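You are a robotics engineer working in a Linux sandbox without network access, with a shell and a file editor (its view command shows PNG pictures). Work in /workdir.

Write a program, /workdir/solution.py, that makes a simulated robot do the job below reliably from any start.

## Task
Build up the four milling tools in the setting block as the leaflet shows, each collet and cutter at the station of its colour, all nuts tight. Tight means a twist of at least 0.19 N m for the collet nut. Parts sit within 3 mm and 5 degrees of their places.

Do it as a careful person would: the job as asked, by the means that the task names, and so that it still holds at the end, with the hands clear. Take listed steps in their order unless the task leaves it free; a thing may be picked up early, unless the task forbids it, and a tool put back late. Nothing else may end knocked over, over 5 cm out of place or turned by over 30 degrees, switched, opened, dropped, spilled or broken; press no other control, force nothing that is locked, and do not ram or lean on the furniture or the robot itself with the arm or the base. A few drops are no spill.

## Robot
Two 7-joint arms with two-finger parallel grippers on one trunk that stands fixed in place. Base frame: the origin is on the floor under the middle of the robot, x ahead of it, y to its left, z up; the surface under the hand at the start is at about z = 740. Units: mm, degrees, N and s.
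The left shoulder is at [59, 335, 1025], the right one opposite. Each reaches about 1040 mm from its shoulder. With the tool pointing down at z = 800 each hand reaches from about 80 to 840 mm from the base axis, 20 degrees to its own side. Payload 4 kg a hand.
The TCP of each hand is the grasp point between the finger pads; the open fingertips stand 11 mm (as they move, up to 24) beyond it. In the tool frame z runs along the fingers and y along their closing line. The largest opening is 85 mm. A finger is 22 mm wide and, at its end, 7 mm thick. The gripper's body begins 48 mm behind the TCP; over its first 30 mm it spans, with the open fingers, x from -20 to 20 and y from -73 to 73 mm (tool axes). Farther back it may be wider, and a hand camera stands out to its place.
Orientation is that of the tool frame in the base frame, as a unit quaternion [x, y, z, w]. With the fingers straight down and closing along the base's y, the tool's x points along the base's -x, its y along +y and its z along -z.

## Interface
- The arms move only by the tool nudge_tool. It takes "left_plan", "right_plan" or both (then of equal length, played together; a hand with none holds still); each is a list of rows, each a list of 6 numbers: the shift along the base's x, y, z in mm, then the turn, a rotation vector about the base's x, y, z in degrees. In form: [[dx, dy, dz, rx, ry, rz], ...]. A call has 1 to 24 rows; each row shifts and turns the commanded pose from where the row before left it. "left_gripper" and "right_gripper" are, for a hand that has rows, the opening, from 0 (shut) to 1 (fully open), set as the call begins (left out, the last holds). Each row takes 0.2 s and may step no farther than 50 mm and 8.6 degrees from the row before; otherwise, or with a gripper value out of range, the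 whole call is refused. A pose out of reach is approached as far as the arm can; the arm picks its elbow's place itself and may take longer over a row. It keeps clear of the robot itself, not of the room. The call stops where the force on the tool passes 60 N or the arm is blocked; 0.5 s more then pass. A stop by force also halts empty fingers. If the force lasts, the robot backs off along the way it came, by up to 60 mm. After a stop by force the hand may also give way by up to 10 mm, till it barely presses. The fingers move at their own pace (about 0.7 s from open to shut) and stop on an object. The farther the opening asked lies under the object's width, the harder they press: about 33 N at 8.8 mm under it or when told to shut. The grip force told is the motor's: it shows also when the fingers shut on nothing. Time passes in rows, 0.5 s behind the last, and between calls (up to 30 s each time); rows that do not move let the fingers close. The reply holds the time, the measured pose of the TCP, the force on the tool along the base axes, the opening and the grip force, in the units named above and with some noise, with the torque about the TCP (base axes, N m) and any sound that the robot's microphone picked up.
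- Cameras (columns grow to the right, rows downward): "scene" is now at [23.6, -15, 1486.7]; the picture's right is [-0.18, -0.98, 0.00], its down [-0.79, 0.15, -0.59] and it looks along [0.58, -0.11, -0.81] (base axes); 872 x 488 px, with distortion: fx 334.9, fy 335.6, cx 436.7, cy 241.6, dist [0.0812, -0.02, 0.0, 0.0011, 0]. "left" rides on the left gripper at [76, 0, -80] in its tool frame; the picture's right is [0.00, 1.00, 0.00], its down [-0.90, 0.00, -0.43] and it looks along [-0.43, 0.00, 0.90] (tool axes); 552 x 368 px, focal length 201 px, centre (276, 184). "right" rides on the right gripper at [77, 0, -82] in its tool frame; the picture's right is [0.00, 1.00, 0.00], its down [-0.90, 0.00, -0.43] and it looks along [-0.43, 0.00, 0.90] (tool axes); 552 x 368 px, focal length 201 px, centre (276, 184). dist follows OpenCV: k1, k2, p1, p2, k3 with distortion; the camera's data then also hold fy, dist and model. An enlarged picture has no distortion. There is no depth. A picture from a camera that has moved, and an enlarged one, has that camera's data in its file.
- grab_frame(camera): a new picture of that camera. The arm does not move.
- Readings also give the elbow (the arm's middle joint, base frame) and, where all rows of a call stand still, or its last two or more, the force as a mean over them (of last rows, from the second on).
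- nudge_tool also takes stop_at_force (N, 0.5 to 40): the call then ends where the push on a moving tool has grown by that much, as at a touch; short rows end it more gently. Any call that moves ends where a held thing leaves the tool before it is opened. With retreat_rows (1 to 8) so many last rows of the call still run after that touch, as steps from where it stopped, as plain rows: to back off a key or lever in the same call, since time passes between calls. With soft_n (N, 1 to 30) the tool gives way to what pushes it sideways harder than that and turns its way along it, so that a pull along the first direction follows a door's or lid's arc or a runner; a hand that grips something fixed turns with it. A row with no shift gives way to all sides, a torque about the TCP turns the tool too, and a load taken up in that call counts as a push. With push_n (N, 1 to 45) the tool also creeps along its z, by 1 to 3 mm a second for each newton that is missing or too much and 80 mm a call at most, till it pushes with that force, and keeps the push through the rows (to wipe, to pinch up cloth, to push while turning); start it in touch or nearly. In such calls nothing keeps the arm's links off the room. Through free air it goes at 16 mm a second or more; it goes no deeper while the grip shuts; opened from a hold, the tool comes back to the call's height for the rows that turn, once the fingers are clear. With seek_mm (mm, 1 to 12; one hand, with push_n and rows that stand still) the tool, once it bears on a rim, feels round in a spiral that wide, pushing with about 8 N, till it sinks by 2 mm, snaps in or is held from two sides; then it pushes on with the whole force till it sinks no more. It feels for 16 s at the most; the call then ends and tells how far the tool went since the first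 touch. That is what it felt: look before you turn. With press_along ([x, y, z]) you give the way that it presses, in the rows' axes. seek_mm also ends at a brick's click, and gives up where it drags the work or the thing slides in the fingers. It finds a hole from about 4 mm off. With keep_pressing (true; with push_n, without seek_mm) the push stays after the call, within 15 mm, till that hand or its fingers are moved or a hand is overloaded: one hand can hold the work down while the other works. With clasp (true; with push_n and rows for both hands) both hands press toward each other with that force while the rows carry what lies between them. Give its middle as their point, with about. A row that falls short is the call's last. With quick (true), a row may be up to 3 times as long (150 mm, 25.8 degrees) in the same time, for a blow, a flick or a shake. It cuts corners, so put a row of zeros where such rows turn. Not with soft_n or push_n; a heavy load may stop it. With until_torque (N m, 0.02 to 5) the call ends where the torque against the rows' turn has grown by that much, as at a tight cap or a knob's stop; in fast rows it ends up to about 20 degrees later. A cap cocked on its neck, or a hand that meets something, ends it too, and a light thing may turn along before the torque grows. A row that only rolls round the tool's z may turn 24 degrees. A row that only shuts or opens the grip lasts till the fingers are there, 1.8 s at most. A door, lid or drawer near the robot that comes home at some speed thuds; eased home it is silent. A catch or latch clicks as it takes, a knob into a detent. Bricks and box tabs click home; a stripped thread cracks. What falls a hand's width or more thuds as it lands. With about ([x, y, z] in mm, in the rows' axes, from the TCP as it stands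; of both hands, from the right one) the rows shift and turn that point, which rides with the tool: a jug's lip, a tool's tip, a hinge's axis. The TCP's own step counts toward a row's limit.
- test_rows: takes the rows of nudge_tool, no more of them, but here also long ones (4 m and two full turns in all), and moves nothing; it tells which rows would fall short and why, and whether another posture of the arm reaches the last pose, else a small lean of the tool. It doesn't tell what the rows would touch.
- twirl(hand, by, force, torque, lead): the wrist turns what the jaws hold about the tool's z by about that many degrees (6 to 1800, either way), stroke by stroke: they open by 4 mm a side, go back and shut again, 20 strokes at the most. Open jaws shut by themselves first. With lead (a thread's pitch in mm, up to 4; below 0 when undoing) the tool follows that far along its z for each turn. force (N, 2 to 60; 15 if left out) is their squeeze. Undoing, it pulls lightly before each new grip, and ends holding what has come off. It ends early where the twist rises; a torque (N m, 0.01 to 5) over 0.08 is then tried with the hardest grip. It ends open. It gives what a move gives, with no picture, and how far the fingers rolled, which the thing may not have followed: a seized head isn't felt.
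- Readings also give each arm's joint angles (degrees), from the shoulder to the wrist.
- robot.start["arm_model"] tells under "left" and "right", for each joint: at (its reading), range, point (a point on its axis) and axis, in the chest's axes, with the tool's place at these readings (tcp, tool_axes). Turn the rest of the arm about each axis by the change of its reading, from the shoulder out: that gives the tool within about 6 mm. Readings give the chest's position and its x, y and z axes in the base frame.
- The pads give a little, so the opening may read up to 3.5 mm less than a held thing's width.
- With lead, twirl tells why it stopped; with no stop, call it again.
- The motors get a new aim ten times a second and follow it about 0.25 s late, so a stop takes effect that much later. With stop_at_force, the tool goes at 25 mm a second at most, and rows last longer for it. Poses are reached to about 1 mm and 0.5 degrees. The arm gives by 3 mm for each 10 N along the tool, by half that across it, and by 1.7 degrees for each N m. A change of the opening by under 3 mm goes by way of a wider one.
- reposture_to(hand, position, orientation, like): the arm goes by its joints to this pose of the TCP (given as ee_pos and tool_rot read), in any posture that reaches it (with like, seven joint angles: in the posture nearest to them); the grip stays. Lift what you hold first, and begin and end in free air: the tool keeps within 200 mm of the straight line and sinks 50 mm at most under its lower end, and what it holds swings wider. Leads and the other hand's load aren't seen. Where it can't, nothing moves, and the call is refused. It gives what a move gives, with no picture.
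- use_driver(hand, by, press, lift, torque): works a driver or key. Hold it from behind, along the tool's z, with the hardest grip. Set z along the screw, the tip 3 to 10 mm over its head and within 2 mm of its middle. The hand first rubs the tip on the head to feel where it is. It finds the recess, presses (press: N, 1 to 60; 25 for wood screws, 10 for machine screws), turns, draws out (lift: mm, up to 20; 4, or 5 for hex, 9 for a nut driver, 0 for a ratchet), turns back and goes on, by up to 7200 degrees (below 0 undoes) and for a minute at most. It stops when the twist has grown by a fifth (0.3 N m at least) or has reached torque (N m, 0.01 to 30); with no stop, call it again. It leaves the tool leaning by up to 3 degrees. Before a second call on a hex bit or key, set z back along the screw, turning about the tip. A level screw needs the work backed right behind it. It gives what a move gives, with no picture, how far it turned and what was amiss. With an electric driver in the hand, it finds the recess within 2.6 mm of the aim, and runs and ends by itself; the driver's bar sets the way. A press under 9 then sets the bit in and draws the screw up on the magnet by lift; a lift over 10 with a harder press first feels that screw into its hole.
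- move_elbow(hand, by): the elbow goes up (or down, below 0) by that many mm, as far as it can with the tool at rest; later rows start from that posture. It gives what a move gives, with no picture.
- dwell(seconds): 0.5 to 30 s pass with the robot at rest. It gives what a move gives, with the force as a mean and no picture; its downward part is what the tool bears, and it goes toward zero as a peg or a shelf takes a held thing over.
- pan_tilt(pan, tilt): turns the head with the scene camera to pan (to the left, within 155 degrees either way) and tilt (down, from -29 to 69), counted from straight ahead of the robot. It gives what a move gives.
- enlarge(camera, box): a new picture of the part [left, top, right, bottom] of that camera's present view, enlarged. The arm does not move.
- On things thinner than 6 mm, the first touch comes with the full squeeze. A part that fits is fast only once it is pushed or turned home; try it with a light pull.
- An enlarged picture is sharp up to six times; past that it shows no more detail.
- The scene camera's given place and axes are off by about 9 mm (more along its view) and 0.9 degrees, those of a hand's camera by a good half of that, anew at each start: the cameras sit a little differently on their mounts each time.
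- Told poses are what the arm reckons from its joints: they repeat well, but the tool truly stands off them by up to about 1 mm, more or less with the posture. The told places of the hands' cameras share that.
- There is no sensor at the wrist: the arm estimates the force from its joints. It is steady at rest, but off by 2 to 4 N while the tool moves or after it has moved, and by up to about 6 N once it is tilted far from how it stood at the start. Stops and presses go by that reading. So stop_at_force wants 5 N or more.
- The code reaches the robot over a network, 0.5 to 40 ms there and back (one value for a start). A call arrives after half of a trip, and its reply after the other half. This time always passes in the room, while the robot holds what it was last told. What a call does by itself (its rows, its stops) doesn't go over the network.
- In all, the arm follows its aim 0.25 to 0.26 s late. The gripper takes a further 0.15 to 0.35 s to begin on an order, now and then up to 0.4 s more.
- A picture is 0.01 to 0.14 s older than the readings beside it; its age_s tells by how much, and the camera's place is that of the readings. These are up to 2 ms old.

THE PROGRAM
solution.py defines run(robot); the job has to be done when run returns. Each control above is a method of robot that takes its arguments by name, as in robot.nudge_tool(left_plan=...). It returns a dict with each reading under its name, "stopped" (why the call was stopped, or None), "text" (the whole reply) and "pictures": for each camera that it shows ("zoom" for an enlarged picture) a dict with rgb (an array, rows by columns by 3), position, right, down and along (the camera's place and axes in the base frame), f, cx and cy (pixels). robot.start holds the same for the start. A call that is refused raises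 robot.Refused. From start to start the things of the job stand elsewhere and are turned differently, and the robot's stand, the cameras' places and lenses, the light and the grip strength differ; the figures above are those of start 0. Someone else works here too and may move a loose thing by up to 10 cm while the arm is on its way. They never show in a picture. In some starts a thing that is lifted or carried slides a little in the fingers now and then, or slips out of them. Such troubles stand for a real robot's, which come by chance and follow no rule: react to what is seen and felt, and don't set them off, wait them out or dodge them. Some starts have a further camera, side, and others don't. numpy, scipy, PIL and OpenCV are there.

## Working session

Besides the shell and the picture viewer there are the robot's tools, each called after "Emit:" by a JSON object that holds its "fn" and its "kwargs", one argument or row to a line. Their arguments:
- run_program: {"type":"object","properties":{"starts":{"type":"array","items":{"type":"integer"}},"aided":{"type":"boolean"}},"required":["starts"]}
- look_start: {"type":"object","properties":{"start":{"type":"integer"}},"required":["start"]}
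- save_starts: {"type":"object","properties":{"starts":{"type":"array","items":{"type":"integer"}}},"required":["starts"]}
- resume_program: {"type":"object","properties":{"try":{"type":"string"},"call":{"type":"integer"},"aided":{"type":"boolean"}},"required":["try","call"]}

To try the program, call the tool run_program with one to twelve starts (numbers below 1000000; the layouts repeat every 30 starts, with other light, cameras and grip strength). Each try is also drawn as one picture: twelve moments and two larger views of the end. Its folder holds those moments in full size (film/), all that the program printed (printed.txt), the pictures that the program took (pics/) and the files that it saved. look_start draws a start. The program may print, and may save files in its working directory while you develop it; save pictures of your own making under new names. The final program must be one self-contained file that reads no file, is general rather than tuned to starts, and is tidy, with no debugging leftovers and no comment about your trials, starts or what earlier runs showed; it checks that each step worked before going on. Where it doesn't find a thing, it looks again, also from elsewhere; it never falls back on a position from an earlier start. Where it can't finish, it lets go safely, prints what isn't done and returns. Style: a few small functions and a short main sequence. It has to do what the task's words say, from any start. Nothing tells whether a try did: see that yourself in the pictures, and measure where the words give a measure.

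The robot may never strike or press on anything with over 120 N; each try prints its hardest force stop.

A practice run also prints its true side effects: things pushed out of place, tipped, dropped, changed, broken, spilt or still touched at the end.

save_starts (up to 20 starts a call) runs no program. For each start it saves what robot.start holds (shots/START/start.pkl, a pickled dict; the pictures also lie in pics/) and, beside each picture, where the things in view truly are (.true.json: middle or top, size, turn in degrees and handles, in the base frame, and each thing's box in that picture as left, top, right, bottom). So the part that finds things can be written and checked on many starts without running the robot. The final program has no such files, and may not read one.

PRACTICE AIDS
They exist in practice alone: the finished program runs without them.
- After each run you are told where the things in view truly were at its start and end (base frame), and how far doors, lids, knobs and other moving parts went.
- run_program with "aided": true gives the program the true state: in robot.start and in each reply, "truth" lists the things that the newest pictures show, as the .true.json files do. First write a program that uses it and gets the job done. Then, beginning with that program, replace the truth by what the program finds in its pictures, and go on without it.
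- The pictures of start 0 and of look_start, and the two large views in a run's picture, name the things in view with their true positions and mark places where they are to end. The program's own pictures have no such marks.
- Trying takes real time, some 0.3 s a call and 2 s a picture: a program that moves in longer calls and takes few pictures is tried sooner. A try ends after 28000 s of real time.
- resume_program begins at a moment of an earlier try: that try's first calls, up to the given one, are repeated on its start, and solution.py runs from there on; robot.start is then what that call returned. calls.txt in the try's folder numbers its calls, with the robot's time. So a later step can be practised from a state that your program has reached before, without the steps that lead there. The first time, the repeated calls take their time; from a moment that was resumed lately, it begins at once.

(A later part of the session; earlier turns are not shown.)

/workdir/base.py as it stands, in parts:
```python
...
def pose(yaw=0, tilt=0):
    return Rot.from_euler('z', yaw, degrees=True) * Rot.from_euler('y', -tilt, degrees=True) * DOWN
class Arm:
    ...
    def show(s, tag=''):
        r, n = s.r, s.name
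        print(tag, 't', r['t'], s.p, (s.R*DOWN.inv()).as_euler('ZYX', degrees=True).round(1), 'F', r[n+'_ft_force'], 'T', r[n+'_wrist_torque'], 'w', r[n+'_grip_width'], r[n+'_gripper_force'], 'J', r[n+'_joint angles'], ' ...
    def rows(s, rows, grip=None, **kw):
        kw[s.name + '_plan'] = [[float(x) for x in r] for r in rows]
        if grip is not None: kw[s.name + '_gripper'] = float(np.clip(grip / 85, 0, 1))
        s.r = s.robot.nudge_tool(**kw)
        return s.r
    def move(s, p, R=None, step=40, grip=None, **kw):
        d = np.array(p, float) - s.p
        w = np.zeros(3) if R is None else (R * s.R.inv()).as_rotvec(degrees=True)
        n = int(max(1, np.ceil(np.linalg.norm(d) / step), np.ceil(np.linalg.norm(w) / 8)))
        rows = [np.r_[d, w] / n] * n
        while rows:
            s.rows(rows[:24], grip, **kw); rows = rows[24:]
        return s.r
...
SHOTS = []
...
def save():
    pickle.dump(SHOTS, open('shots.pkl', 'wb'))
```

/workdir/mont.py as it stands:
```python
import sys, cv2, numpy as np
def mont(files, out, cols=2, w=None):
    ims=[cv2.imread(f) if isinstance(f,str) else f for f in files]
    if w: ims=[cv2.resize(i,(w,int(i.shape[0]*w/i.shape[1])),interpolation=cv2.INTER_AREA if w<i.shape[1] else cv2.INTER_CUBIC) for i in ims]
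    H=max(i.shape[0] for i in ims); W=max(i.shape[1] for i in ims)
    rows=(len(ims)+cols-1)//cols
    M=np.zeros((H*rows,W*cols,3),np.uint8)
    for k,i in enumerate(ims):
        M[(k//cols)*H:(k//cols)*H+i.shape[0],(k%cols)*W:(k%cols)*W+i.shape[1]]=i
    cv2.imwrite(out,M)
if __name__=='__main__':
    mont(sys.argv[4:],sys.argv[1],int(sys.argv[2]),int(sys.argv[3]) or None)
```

```bash
cd /workdir; D=$(ls -d runs/* | tail -1); echo $D; sed -e 's/ J \[[^]]*\]//; s/"right joints allow[^"]*"//; s/stop None//' $D/printed.txt
```

```text
runs/004_start0
go t 5.5 [440.  -25.5 900.5] [-50.9  -0.   -0.1] F [0.3, -0.7, 0.3] T [0.24, 0.2, 0.08] w 60.5 0.0  []
   truth [('tool holder', [440.0, -25.0, 780.0], -12.0, 0, [740.0, 821.0])]
go t 7.4 [440.1 -25.6 817.7] [-50.9  -0.2   0.2] F [-1.6, -0.2, 0.2] T [0.01, -0.23, -0.03] w 60.5 0.1  []
zero t 8.1 [439.9 -25.6 817.8] [-50.9  -0.2   0.2] F [-1.6, -0.3, 0.1] T [0.05, -0.22, -0.02] w 60.5 0.0  []
zero t 8.8 [439.9 -25.5 817.7] [-50.9  -0.2   0.2] F [-1.5, -0.4, 0.0] T [0.08, -0.21, -0.02] w 60.5 0.0  []
dx t 9.5 [439.9 -25.5 817.7] [-50.9  -0.2   0.2] F [-1.6, -0.4, -0.1] T [0.08, -0.23, -0.02] w 60.5 0.0  []
dx t 10.2 [439.9 -25.5 817.7] [-50.9  -0.2   0.2] F [-1.4, -0.3, -0.2] T [0.08, -0.18, -0.02] w 60.5 0.1  []
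dx t 10.9 [441.2 -25.9 817.7] [-50.9  -0.2   0.2] F [-1.7, 0.0, -0.7] T [0.05, -0.26, -0.01] w 60.5 0.1  []
dx t 11.6 [441.1 -25.8 817.6] [-50.9  -0.2   0.2] F [-1.5, -0.1, -0.6] T [0.09, -0.22, 0.04] w 60.5 0.1  []
dx t 12.3 [439.8 -25.4 817.8] [-50.9  -0.2   0.2] F [-0.7, -0.2, -1.0] T [0.07, -0.16, -0.01] w 60.5 0.0  []
dx t 13.0 [439.9 -25.5 817.9] [-50.9  -0.2   0.2] F [-0.7, 0.1, -0.9] T [0.03, -0.16, -0.02] w 60.5 0.0  []
grip t 14.3 [439.7 -25.3 817.7] [-50.9  -0.1   0.3] F [-1.6, -0.1, -0.3] T [0.14, -0.24, -0.03] w 30.4 32.8  []
lift t 15.5 [440.6 -25.4 899.8] [-51.1   0.3   0. ] F [-0.7, -0.5, -5.0] T [0.11, -0.17, 0.03] w 30.4 32.8  []
   truth [('tool holder', [440.0, -25.0, 863.0], -15.0, 0, [822.0, 903.0])]
go t 18.7 [ 630.  -137.5  890. ] [-1.292e+02 -1.000e-01  3.000e-01] F [-0.5, -0.2, -3.6] T [0.12, -0.04, 0.1] w 30.4 33.3  []
   truth [('tool holder', [630.0, -137.0, 853.0], -93.0, 0, [812.0, 893.0]), ('tool holder', [710.0, -148.0, 780.0], 56.0, 0, [740.0, 821.0])]
go t 20.1 [ 628.9 -136.3  861.7] [-129.2    0.    -0.4] F [-1.0, -0.5, -3.8] T [0.14, -0.1, 0.07] w 30.4 33.3  []
down t 22.2 [ 630.5 -136.   834.9] [-128.9    0.3    0.3] F [2.5, -0.5, -2.6] T [0.09, -0.16, 0.05] w 30.4 32.9 stop stopped in row 2 (right hand): the force on the tool changed by as much as was asked; the commanded pose now lies on the row's line, as far along as the tool got [, "stopped in row 2 (right hand): the force on the tool changed by as much as was asked; the commanded pose now lies on the row's line, as far along as the tool got"]
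   truth [('tool holder', [630.0, -136.0, 798.0], -93.0, 4, [755.0, 841.0]), ('tool holder', [710.0, -148.0, 780.0], 56.0, 0, [740.0, 821.0])]
push t 23.4 [ 630.9 -135.2  834.1] [-128.6    0.6    0.6] F [-0.7, -2.0, 12.5] T [0.15, -0.02, 0.2] w 30.4 32.6  []
   truth [('tool holder', [631.0, -136.0, 797.0], -92.0, 5, [754.0, 841.0]), ('tool holder', [710.0, -148.0, 780.0], 56.0, 0, [740.0, 821.0])]
up t 24.1 [ 630.9 -135.1  834. ] [-128.6    0.5    0.6] F [0.3, -1.5, 9.6] T [0.13, -0.09, 0.23] w 30.4 33.1  []
   truth [('tool holder', [631.0, -136.0, 797.0], -92.0, 5, [754.0, 841.0]), ('tool holder', [710.0, -148.0, 780.0], 56.0, 0, [740.0, 821.0])]
open t 26.2 [ 630.9 -134.9  834.2] [-128.6    0.5    0.6] F [-0.8, -1.3, 1.0] T [0.28, -0.06, 0.0] w 50.5 0.1  []
go t 31.0 [ 629.4 -137.5  919.5] [-0.   0.3 -0.1] F [0.4, -0.1, -0.4] T [-0.02, -0.1, -0.06] w 50.5 0.2  []
   truth [('tool holder', [630.0, -138.0, 793.0], -90.0, 0, [753.0, 834.0]), ('tool holder', [710.0, -148.0, 780.0], 56.0, 0, [740.0, 821.0])]
go t 34.2 [ 456.6 -463.   900.2] [-0.   0.3 -0.1] F [0.9, -1.5, 0.5] T [0.25, 0.05, -0.04] w 45.3 0.1  []
   truth [('green collet', [456.0, -463.0, 758.0], -40.0, 0, [740.0, 777.0])]
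go t 36.2 [ 456.7 -463.5  790.4] [-0.  -0.3  0.3] F [-0.5, -0.6, 0.4] T [0.1, -0.03, 0.12] w 45.3 0.0  []
grip t 37.5 [ 456.8 -463.9  790.2] [-0.  -0.2  0.3] F [-0.4, -0.1, 0.5] T [0.02, -0.02, 0.11] w 0.0 25.0  []
lift t 38.6 [ 455.9 -462.5  910.8] [-0.  -0.3  0.2] F [-0.3, -1.1, -1.8] T [0.15, -0.02, 0.05] w 0.0 25.0  []
   truth []
go t 42.0 [ 629.2 -137.4  895.5] [-0.1 -0.3  0.2] F [-1.5, -0.4, 0.8] T [0.11, -0.2, 0.01] w 0.0 24.5  []
down t 44.5 [ 628.6 -136.8  857.4] [-0.1 -0.3  0.2] F [-0.1, -1.0, 2.6] T [0.19, -0.12, 0.04] w 0.0 24.2 stop stopped in row 2 (right hand): the force on the tool changed by as much as was asked; the commanded pose now lies on the row's line, as far along as the tool got [, "stopped in row 2 (right hand): the force on the tool changed by as much as was asked; the commanded pose now lies on the row's line, as far along as the tool got"]
   truth []
push t 45.7 [ 629.9 -137.2  850.3] [-0.1 -0.6  0.2] F [-1.5, -2.4, 10.9] T [0.32, -0.16, 0.03] w 0.0 23.3  []
   truth []
up t 46.4 [ 630.  -137.3  850.3] [ 0.2 -0.3  0.3] F [-0.7, -2.5, 7.3] T [0.21, -0.18, 0.01] w 0.0 22.8  []
   truth []
up t 47.1 [ 630.  -137.3  850.3] [ 0.2 -0.3  0.2] F [1.0, -2.1, 2.4] T [0.2, -0.22, 0.0] w 0.0 23.1  []
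   truth []
open t 48.5 [ 628.8 -135.2  851.5] [ 0.2 -0.3  0.2] F [0.3, 0.8, 1.7] T [0.24, 0.16, -0.06] w 46.5 0.1  []
go t 50.2 [ 629.3 -136.   918.9] [-0.3  0.3  0.2] F [-0.4, -1.2, 0.7] T [0.35, -0.11, -0.08] w 45.0 0.1  []
   truth []
go t 52.5 [ 754.4 -264.4  900.3] [  0.  -10.1  -0.2] F [-1.8, 0.2, -0.5] T [-0.02, -0.19, 0.0] w 34.7 0.0  []
   truth [('ball mill', [755.0, -264.0, 786.0], -103.0, 0, [744.0, 828.0])]
go t 54.3 [ 755.3 -262.8  820. ] [-0.1 -9.9  0.2] F [0.4, -1.8, -0.1] T [0.39, 0.08, 0.07] w 34.7 0.0  []
grip t 55.6 [ 755.  -264.1  820.1] [-0.1 -9.9  0.2] F [0.1, -1.1, 0.3] T [0.25, 0.1, 0.07] w 12.1 32.5  []
lift t 56.9 [ 755.3 -263.7  949.8] [-0.1 -9.6  0.2] F [-0.3, -1.6, 0.4] T [0.27, 0.09, 0.02] w 12.1 32.4  []
   truth [('ball mill', [755.0, -264.0, 916.0], -103.0, 0, [874.0, 958.0])]
go t 59.1 [ 628.7 -136.3  935.5] [ -0.3 -10.1   0.3] F [-0.3, -1.5, 0.3] T [0.36, 0.1, 0.03] w 12.1 33.3  []
down t 62.4 [ 629.4 -136.8  878.1] [ -0.3 -10.1   0.3] F [-1.2, 0.0, 1.6] T [0.16, -0.03, 0.01] w 12.1 32.8 stop stopped in row 2 (right hand): the force on the tool changed by as much as was asked; the commanded pose now lies on the row's line, as far along as the tool got [, "stopped in row 2 (right hand): the force on the tool changed by as much as was asked; the commanded pose now lies on the row's line, as far along as the tool got"]
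   truth [('ball mill', [630.0, -137.0, 844.0], -103.0, 0, [802.0, 886.0])]
push t 79.5 [ 629.7 -137.4  877. ] [ -0.2 -10.6   0.5] F [0.8, 1.7, 7.2] T [0.08, -0.08, -0.09] w 12.1 32.9  [, 'the right tool went since the first touch: [0.1, -0.4, -1.0]']
   truth [('ball mill', [630.0, -137.0, 844.0], -97.0, 1, [802.0, 886.0])]
up t 80.3 [ 628.8 -139.   877.1] [ -0.1 -10.3   0.4] F [1.6, 1.6, 3.0] T [0.08, -0.02, -0.01] w 12.1 32.9  []
   truth [('ball mill', [629.0, -139.0, 844.0], -97.0, 1, [802.0, 886.0])]
up t 81.0 [ 629.  -139.1  877.2] [ -0.1 -10.2   0.4] F [1.9, 2.2, 0.3] T [0.12, -0.01, -0.03] w 12.1 32.6  []
   truth [('ball mill', [629.0, -139.0, 844.0], -97.0, 1, [802.0, 886.0])]
open t 82.3 [ 628.9 -140.1  876.8] [ -0.1 -10.1  -0.1] F [0.0, -0.8, -0.3] T [0.11, 0.03, 0.08] w 34.7 0.1  []
go t 84.0 [ 628.8 -136.9  950.7] [0.1 0.5 0. ] F [-0.8, -1.3, 1.0] T [0.19, -0.26, 0.09] w 34.7 0.1  []
   truth [('ball mill', [629.0, -140.0, 844.0], -97.0, 0, [802.0, 886.0])]
go t 87.0 [420.  117.4 950.3] [0.  0.5 0.2] F [-1.1, -2.7, 1.0] T [0.27, -0.16, -0.07] w 60.1 0.1  []
   truth [('collet nut', [421.0, 117.0, 753.0], -80.0, 0, [740.0, 766.0])]
go t 88.8 [421.4 118.  850. ] [-0.  -0.2  0.3] F [-1.5, -0.6, 1.1] T [0.18, -0.08, -0.1] w 60.1 0.1  []
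go t 90.7 [421.9 117.1 769.2] [-0.2  0.1 -0.1] F [0.0, -1.8, 1.4] T [0.33, -0.02, 0.05] w 60.1 0.0  []
grip t 92.3 [422.  117.  769.2] [ 0.3  0.1 -0.1] F [-0.3, -1.2, 1.2] T [0.26, -0.06, 0.08] w 39.1 32.9  []
lift t 93.8 [420.7 116.2 950. ] [ 0.3  0.2 -0.2] F [-0.7, 0.4, -1.4] T [0.0, -0.2, 0.03] w 39.1 32.9  []
   truth [('collet nut', [420.0, 116.0, 934.0], -80.0, 0, [921.0, 947.0])]
go t 96.8 [ 629.4 -137.5  930.2] [0.  0.2 0.2] F [0.9, -0.6, -1.0] T [0.12, 0.16, -0.03] w 39.1 32.4  []
down t 100.7 [ 630.3 -137.3  859.7] [-0.  -0.1  0.1] F [1.9, -0.4, 0.9] T [-0.04, -0.15, 0.09] w 38.4 30.6 stop stopped in row 3 (right hand): the force on the tool changed by as much as was asked; the commanded pose now lies on the row's line, as far along as the tool got [, "stopped in row 3 (right hand): the force on the tool changed by as much as was asked; the commanded pose now lies on the row's line, as far along as the tool got"]
   truth [('collet nut', [630.0, -138.0, 843.0], -75.0, 0, [830.0, 856.0])]
push t 101.8 [ 630.2 -137.3  859.7] [-0.  -0.1  0.1] F [0.1, -2.6, 7.0] T [-0.06, -0.09, 0.08] w 38.4 31.7  []
   truth [('collet nut', [630.0, -138.0, 843.0], -75.0, 0, [830.0, 856.0])]
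twirl t 169.1 [ 629.7 -138.1  856.6] [50.4 -0.1 -0. ] F [-0.2, -0.1, -0.2] T [0.01, -0.06, 0.09] w 58.0 0.0  ['fingers rolled: 1030.0', 'strokes: 6']
   truth [('collet nut', [630.0, -138.0, 839.0], -24.0, 0, [826.0, 852.0])]
twirl t 207.2 [ 629.8 -138.1  856.1] [175.4   0.3  -0.4] F [-0.3, -2.0, -0.1] T [0.34, -0.04, -0.06] w 58.0 0.1 stop the twist at the wrist rose to the torque asked for ['fingers rolled: 223.0', 'strokes: 4', 'stopped: the twist at the wrist rose to the torque asked for']
   truth [('collet nut', [630.0, -138.0, 838.0], 102.0, 0, [825.0, 851.0])]
twirl t 219.9 [ 629.8 -138.1  856.5] [171.5   0.3  -0.3] F [0.1, -1.2, -0.3] T [0.22, 0.03, 0.08] w 57.7 0.1 stop the twist at the wrist rose to the torque asked for ['fingers rolled: 1.0', 'strokes: 2', 'stopped: the twist at the wrist rose to the torque asked for']
   truth [('collet nut', [630.0, -138.0, 838.0], 104.0, 0, [825.0, 851.0])]
go t 225.6 [ 629.  -136.   949.5] [-0.1  0.   0.3] F [-0.5, -1.4, -0.2] T [0.23, -0.13, 0.09] w 57.7 0.0  []
   truth [('tool holder', [630.0, -138.0, 793.0], -90.0, 0, [753.0, 834.0]), ('tool holder', [710.0, -148.0, 780.0], 56.0, 0, [740.0, 821.0]), ('ball mill', [629.0, -137.0, 844.0], -94.0, 0, [802.0, 886.0]), ('collet nut', [630.0, -138.0, 838.0], 104.0, 0, [825.0, 851.0])]
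```

```bash
cd /workdir; D=runs/004_start0; cp $D/shots.pkl s004.pkl; ls $D/film; python3 mont.py v/a.png 4 414 $(ls $D/pics/*zoom.png) $(ls $D/pics/*right.png | sed -n '10,11p'); ls $D/pics/*right.png | sed -n '10,11p'
```

```text
00_0s.png
01_11s.png
02_18s.png
03_30s.png
04_41s.png
05_52s.png
06_57s.png
07_80s.png
08_92s.png
09_169s.png
10_207s.png
11_226s.png
runs/004_start0/pics/050_right.png
runs/004_start0/pics/056_right.png
```

View /workdir/v/a.png

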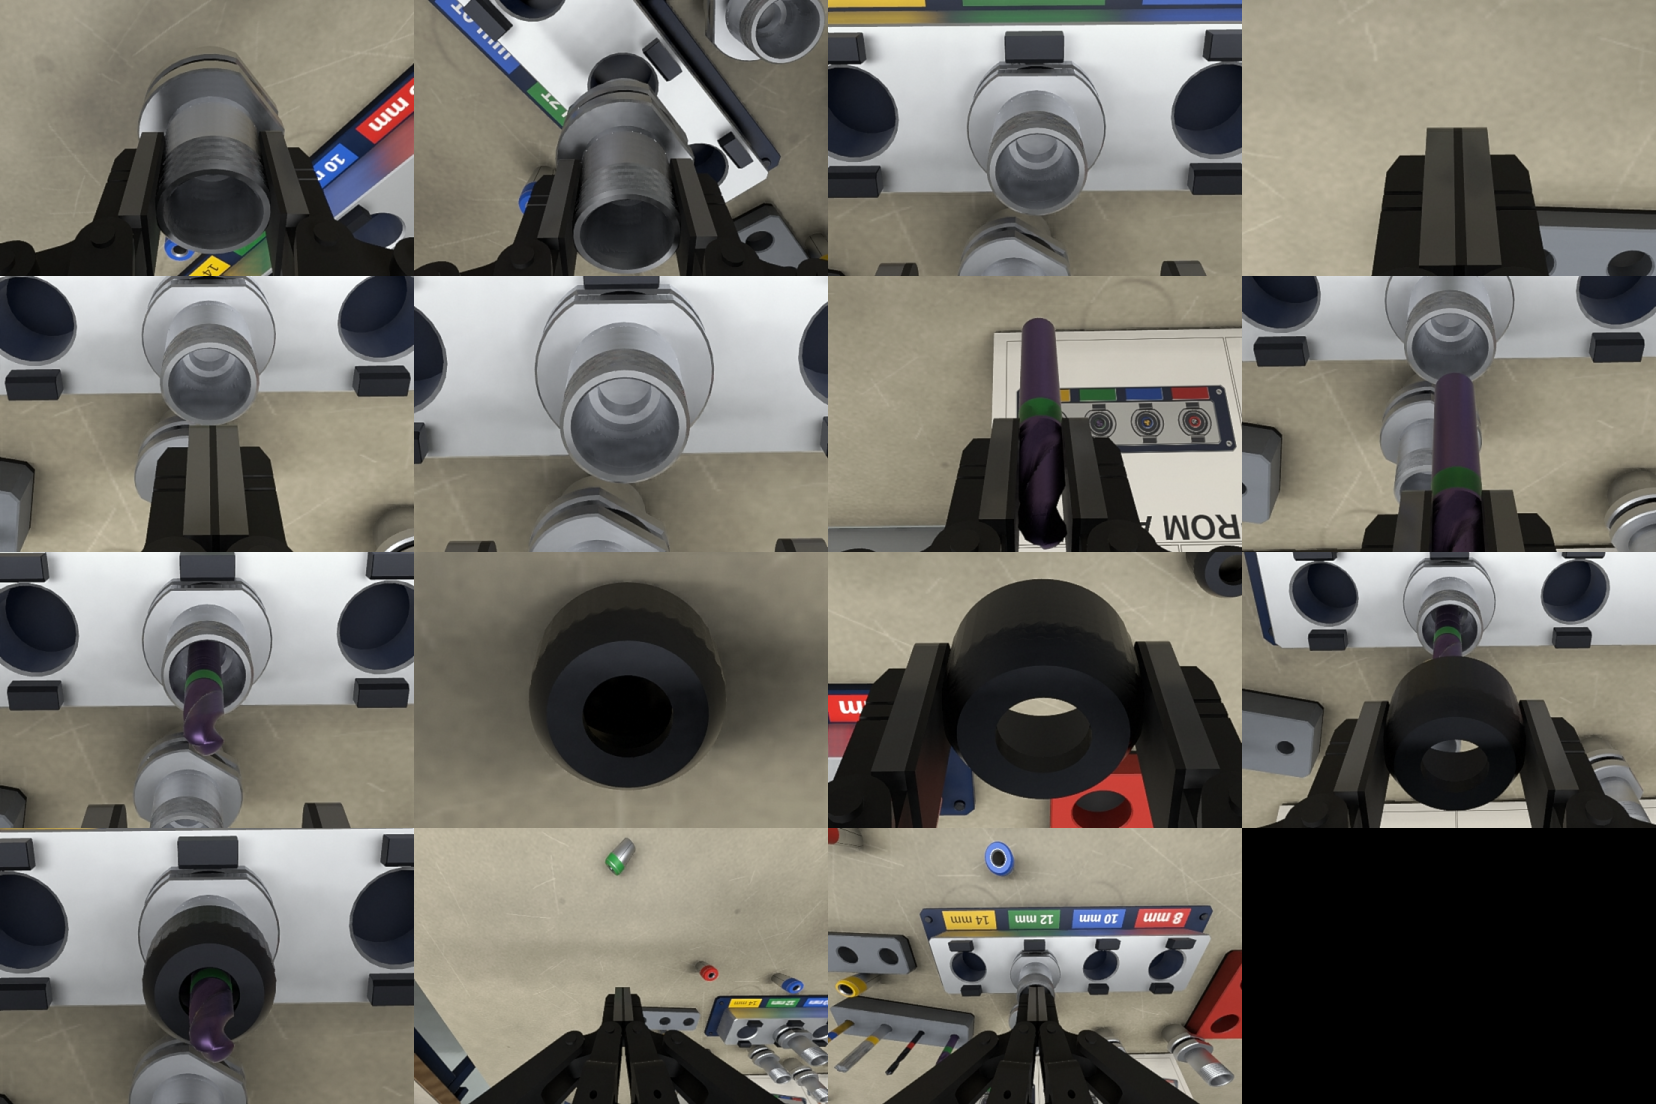

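```bash
cd /workdir; sed -n '28,42p' runs/004_start0/calls.txt; cat > exp.py <<'EOF'
def tr(A, name):
    r = A.robot.grab_frame(camera=A.name)
    print('   truth', [(t['name'], t['centre'], t['yaw'], t['tilt'], t['foot_top_z']) for t in r['truth'] if name in t['name']])
def go(A, p, R=None, **kw):
    A.move(p, R, **kw); A.move(p, R); A.show('go')
def run(robot):
    A = Arm(robot, 'right'); L = Arm(robot, 'left')
    Z = [[0]*6]
    A.show(); tr(A,'green')
    for z in (870,840,815,790):
        A.move([456,-463,z], pose(0)); A.show(); tr(A,'green')
    A.rows(Z); tr(A,'green')
    A.rows(Z, grip=0); A.show('grip'); tr(A,'green')
    A.move([456,-463,910]); A.show('lift'); tr(A,'green')
EOF
cat base.py exp.py > solution.py
```

```text
28 23.4 s grab_frame
29 24.1 s nudge_tool
30 24.1 s grab_frame
31 26.2 s nudge_tool
32 30.1 s nudge_tool
33 31.0 s nudge_tool
34 31.0 s enlarge
35 31.0 s grab_frame
36 33.5 s nudge_tool
37 34.2 s nudge_tool
38 34.2 s grab_frame
39 35.5 s nudge_tool
40 36.2 s nudge_tool
41 37.5 s nudge_tool
42 38.6 s nudge_tool
```

Emit:
{"fn": "resume_program", "kwargs": {
  "try": "004_start0",
  "call": 37,
  "aided": true
}}

```text
start 0: the program ran to its end; ended at 40 s after 15 calls; force stops 0; side effects: none; picture: runs/005_start0/film.png
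truly, at the start (base frame, mm): tool holder middle [440.0, -25.0, 780.0], turned -12.0 degrees; red collet middle [500.0, -318.0, 758.0], turned 28.0 degrees; twist drill middle [744.0, -313.0, 786.0], turned -103.0 degrees; tool holder middle [786.0, -18.0, 780.0], turned 33.0 degrees; blue collet middle [526.0, -168.0, 758.0], turned 2.0 degrees; end mill middle [722.0, -410.0, 786.0], turned -103.0 degrees; tool holder middle [710.0, -148.0, 780.0], turned 56.0 degrees; green collet middle [456.0, -463.0, 758.0], turned -40.0 degrees; ball mill middle [755.0, -264.0, 786.0], turned -103.0 degrees; tool holder middle [778.0, 106.0, 780.0], turned -108.0 degrees; yellow collet middle [658.0, -371.0, 758.0], turned 157.0 degrees; reamer middle [733.0, -362.0, 786.0], turned -103.0 degrees; collet nut middle [580.0, 365.0, 753.0], turned 0.0 degrees; collet nut middle [552.0, 148.0, 753.0], turned 175.0 degrees; collet nut middle [476.0, 220.0, 753.0], turned -127.0 degrees; collet nut middle [421.0, 117.0, 753.0], turned -80.0 degrees
truly, at the end (base frame, mm): tool holder middle [630.0, -138.0, 793.0], turned -90.0 degrees; red collet middle [500.0, -318.0, 758.0], turned 28.0 degrees; twist drill middle [744.0, -313.0, 786.0], turned -103.0 degrees; tool holder middle [786.0, -18.0, 780.0], turned 33.0 degrees; blue collet middle [526.0, -168.0, 758.0], turned 2.0 degrees; end mill middle [722.0, -410.0, 786.0], turned -103.0 degrees; tool holder middle [710.0, -148.0, 780.0], turned 56.0 degrees; green collet middle [405.0, -410.0, 758.0], turned -40.0 degrees; ball mill middle [755.0, -264.0, 786.0], turned -103.0 degrees; tool holder middle [778.0, 106.0, 780.0], turned -108.0 degrees; yellow collet middle [658.0, -371.0, 758.0], turned 157.0 degrees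; reamer middle [733.0, -362.0, 786.0], turned -103.0 degrees; collet nut middle [580.0, 365.0, 753.0], turned 0.0 degrees; collet nut middle [552.0, 148.0, 753.0], turned 175.0 degrees; collet nut middle [476.0, 220.0, 753.0], turned -127.0 degrees; collet nut middle [421.0, 117.0, 753.0], turned -80.0 degrees
 t 34.2 [ 456.4 -463.1  900.1] [-0.   0.5 -0.1] F [0.9, -1.5, 0.5] T [0.25, 0.05, -0.04] w 45.3 0.1 J [-54.7, 36.6, -55.7, 103.0, 34.9, 59.9, 165.5] stop None ["right joints allow a turn about the tool's z of: [360.0, -40.0]"]
   truth [('green collet', [456.0, -463.0, 758.0], -40.0, 0, [740.0, 777.0])]
 t 35.0 [ 456.2 -462.3  869.8] [ 0.  -0.1 -0.2] F [0.0, -2.3, 0.8] T [0.43, -0.04, 0.07] w 45.3 0.0 J [-53.2, 38.7, -53.3, 105.9, 37.9, 55.0, 162.9] stop None ["right joints allow a turn about the tool's z of: [360.0, -40.0]"]
   truth [('green collet', [456.0, -463.0, 758.0], -40.0, 0, [740.0, 777.0])]
 t 35.7 [ 455.5 -463.7  839.3] [-0.  -0.1  0.3] F [-0.4, -1.0, 2.5] T [0.22, -0.05, 0.08] w 45.3 0.0 J [-52.0, 41.6, -50.7, 107.7, 40.9, 50.9, 161.0] stop None ["right joints allow a turn about the tool's z of: [360.0, -40.0]"]
   truth [('green collet', [434.0, -440.0, 758.0], -40.0, 0, [740.0, 777.0])]
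 t 36.4 [ 456.2 -463.   815.1] [ 0.  -0.1 -0.2] F [-0.8, -0.2, 1.1] T [0.08, -0.12, 0.19] w 45.3 0.1 J [-49.8, 43.5, -47.9, 109.1, 44.0, 47.7, 158.1] stop None ["right joints allow a turn about the tool's z of: [360.0, -40.0]"]
   truth [('green collet', [405.0, -410.0, 758.0], -40.0, 0, [740.0, 777.0])]
 t 37.1 [ 456.5 -462.7  790.8] [ 0.   0.  -0.1] F [-0.2, 0.9, 1.0] T [-0.08, -0.07, 0.03] w 45.3 0.0 J [-48.2, 45.9, -45.3, 110.0, 46.8, 44.6, 156.0] stop None ["right joints allow a turn about the tool's z of: [360.0, -40.0]"]
   truth [('green collet', [405.0, -410.0, 758.0], -40.0, 0, [740.0, 777.0])]
   truth [('green collet', [405.0, -410.0, 758.0], -40.0, 0, [740.0, 777.0])]
grip t 39.2 [ 455.8 -462.8  790.5] [ 0.   0.  -0.1] F [-0.1, 0.8, 0.6] T [-0.06, -0.01, 0.02] w 0.0 25.2 J [-48.2, 45.9, -45.3, 110.1, 46.8, 44.5, 155.8] stop None ["right joints allow a turn about the tool's z of: [360.0, -40.0]"]
   truth [('green collet', [405.0, -410.0, 758.0], -40.0, 0, [740.0, 777.0])]
lift t 40.3 [ 456.  -462.6  909.8] [ 0.  -0.1 -0.2] F [-0.5, 0.0, 0.5] T [-0.02, -0.1, -0.13] w 0.0 24.4 J [-56.4, 36.3, -58.4, 102.7, 35.3, 61.3, 165.0] stop None ["right joints allow a turn about the tool's z of: [360.0, -40.0]"]
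   truth [('green collet', [405.0, -410.0, 758.0], -40.0, 0, [740.0, 777.0])]
```

```bash
cd /workdir; cat > last.sh <<'EOF'
D=${1:-$(ls -d runs/* | tail -1)}; echo $D; sed -e 's/ J \[[^]]*\]//; s/"\(right\|left\) joints allow[^"]*"//; s/stop None//; s/the force on the tool changed by as much[^[]*\[.*//' $D/printed.txt
EOF
sh last.sh
```

```text
runs/005_start0
 t 34.2 [ 456.4 -463.1  900.1] [-0.   0.5 -0.1] F [0.9, -1.5, 0.5] T [0.25, 0.05, -0.04] w 45.3 0.1  []
   truth [('green collet', [456.0, -463.0, 758.0], -40.0, 0, [740.0, 777.0])]
 t 35.0 [ 456.2 -462.3  869.8] [ 0.  -0.1 -0.2] F [0.0, -2.3, 0.8] T [0.43, -0.04, 0.07] w 45.3 0.0  []
   truth [('green collet', [456.0, -463.0, 758.0], -40.0, 0, [740.0, 777.0])]
 t 35.7 [ 455.5 -463.7  839.3] [-0.  -0.1  0.3] F [-0.4, -1.0, 2.5] T [0.22, -0.05, 0.08] w 45.3 0.0  []
   truth [('green collet', [434.0, -440.0, 758.0], -40.0, 0, [740.0, 777.0])]
 t 36.4 [ 456.2 -463.   815.1] [ 0.  -0.1 -0.2] F [-0.8, -0.2, 1.1] T [0.08, -0.12, 0.19] w 45.3 0.1  []
   truth [('green collet', [405.0, -410.0, 758.0], -40.0, 0, [740.0, 777.0])]
 t 37.1 [ 456.5 -462.7  790.8] [ 0.   0.  -0.1] F [-0.2, 0.9, 1.0] T [-0.08, -0.07, 0.03] w 45.3 0.0  []
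   truth [('green collet', [405.0, -410.0, 758.0], -40.0, 0, [740.0, 777.0])]
   truth [('green collet', [405.0, -410.0, 758.0], -40.0, 0, [740.0, 777.0])]
grip t 39.2 [ 455.8 -462.8  790.5] [ 0.   0.  -0.1] F [-0.1, 0.8, 0.6] T [-0.06, -0.01, 0.02] w 0.0 25.2  []
   truth [('green collet', [405.0, -410.0, 758.0], -40.0, 0, [740.0, 777.0])]
lift t 40.3 [ 456.  -462.6  909.8] [ 0.  -0.1 -0.2] F [-0.5, 0.0, 0.5] T [-0.02, -0.1, -0.13] w 0.0 24.4  []
   truth [('green collet', [405.0, -410.0, 758.0], -40.0, 0, [740.0, 777.0])]
```

```bash
cd /workdir; cat > exp.py <<'EOF'
def snap(A, box, tag):
    r = A.robot.enlarge(camera=A.name, box=box) if box else A.robot.grab_frame(camera=A.name)
    r = dict(r); r['arm'] = {k:v for k,v in A.r.items() if k not in('pictures','truth','arm_model')}; r['tag']=tag; r['hand']=A.name
    SHOTS.append(r)
def run(robot):
    t0=time.time()
    A = Arm(robot, 'right'); L = Arm(robot, 'left')
    Z = [[0]*6]
    for H, y in ((L,1),(A,-1)):
        R = Rot.from_euler('y', -25, degrees=True) * pose(180)
        like = [-14,30,-40,80,20,70,0]
        try:
            H.r = robot.reposture_to(hand=H.name, position=[450, 330*y, 1040], orientation=list(map(float,R.as_quat())), like=like); H.show('repost')
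        except robot.Refused as e: print('refused', e)
        print(H.r[H.name+'_elbow'])
        snap(H, [140,200,260,280], 'f85'); snap(H, [292,200,412,280], 'f85'); snap(H, [141,190,411,368], 'f85')
        H.rows(Z, grip=30); H.show()
        snap(H, [216,195,336,275], 'f30')
        H.rows(Z, grip=85); H.show()
        for p in ([450,200 if y>0 else -430,1040],[680,150 if y>0 else -430,1040])+(([600,-150,1040],) if y<0 else ()):
            H.move(p); H.show()
            snap(H, None, 'all')
            for u in (66,256):
                for v in (20,130):
                    snap(H, [u,v,u+230,v+153], 'tile')
        if y>0: H.move([350,480,1040]); H.show()
    print(robot.test_rows(right_plan=[[0,0,-200,0,0,0],[400,0,0,0,0,0]]))
    print(time.time()-t0, time.time())
    save()
EOF
cat base.py exp.py > solution.py
```

```text
(no output)
```

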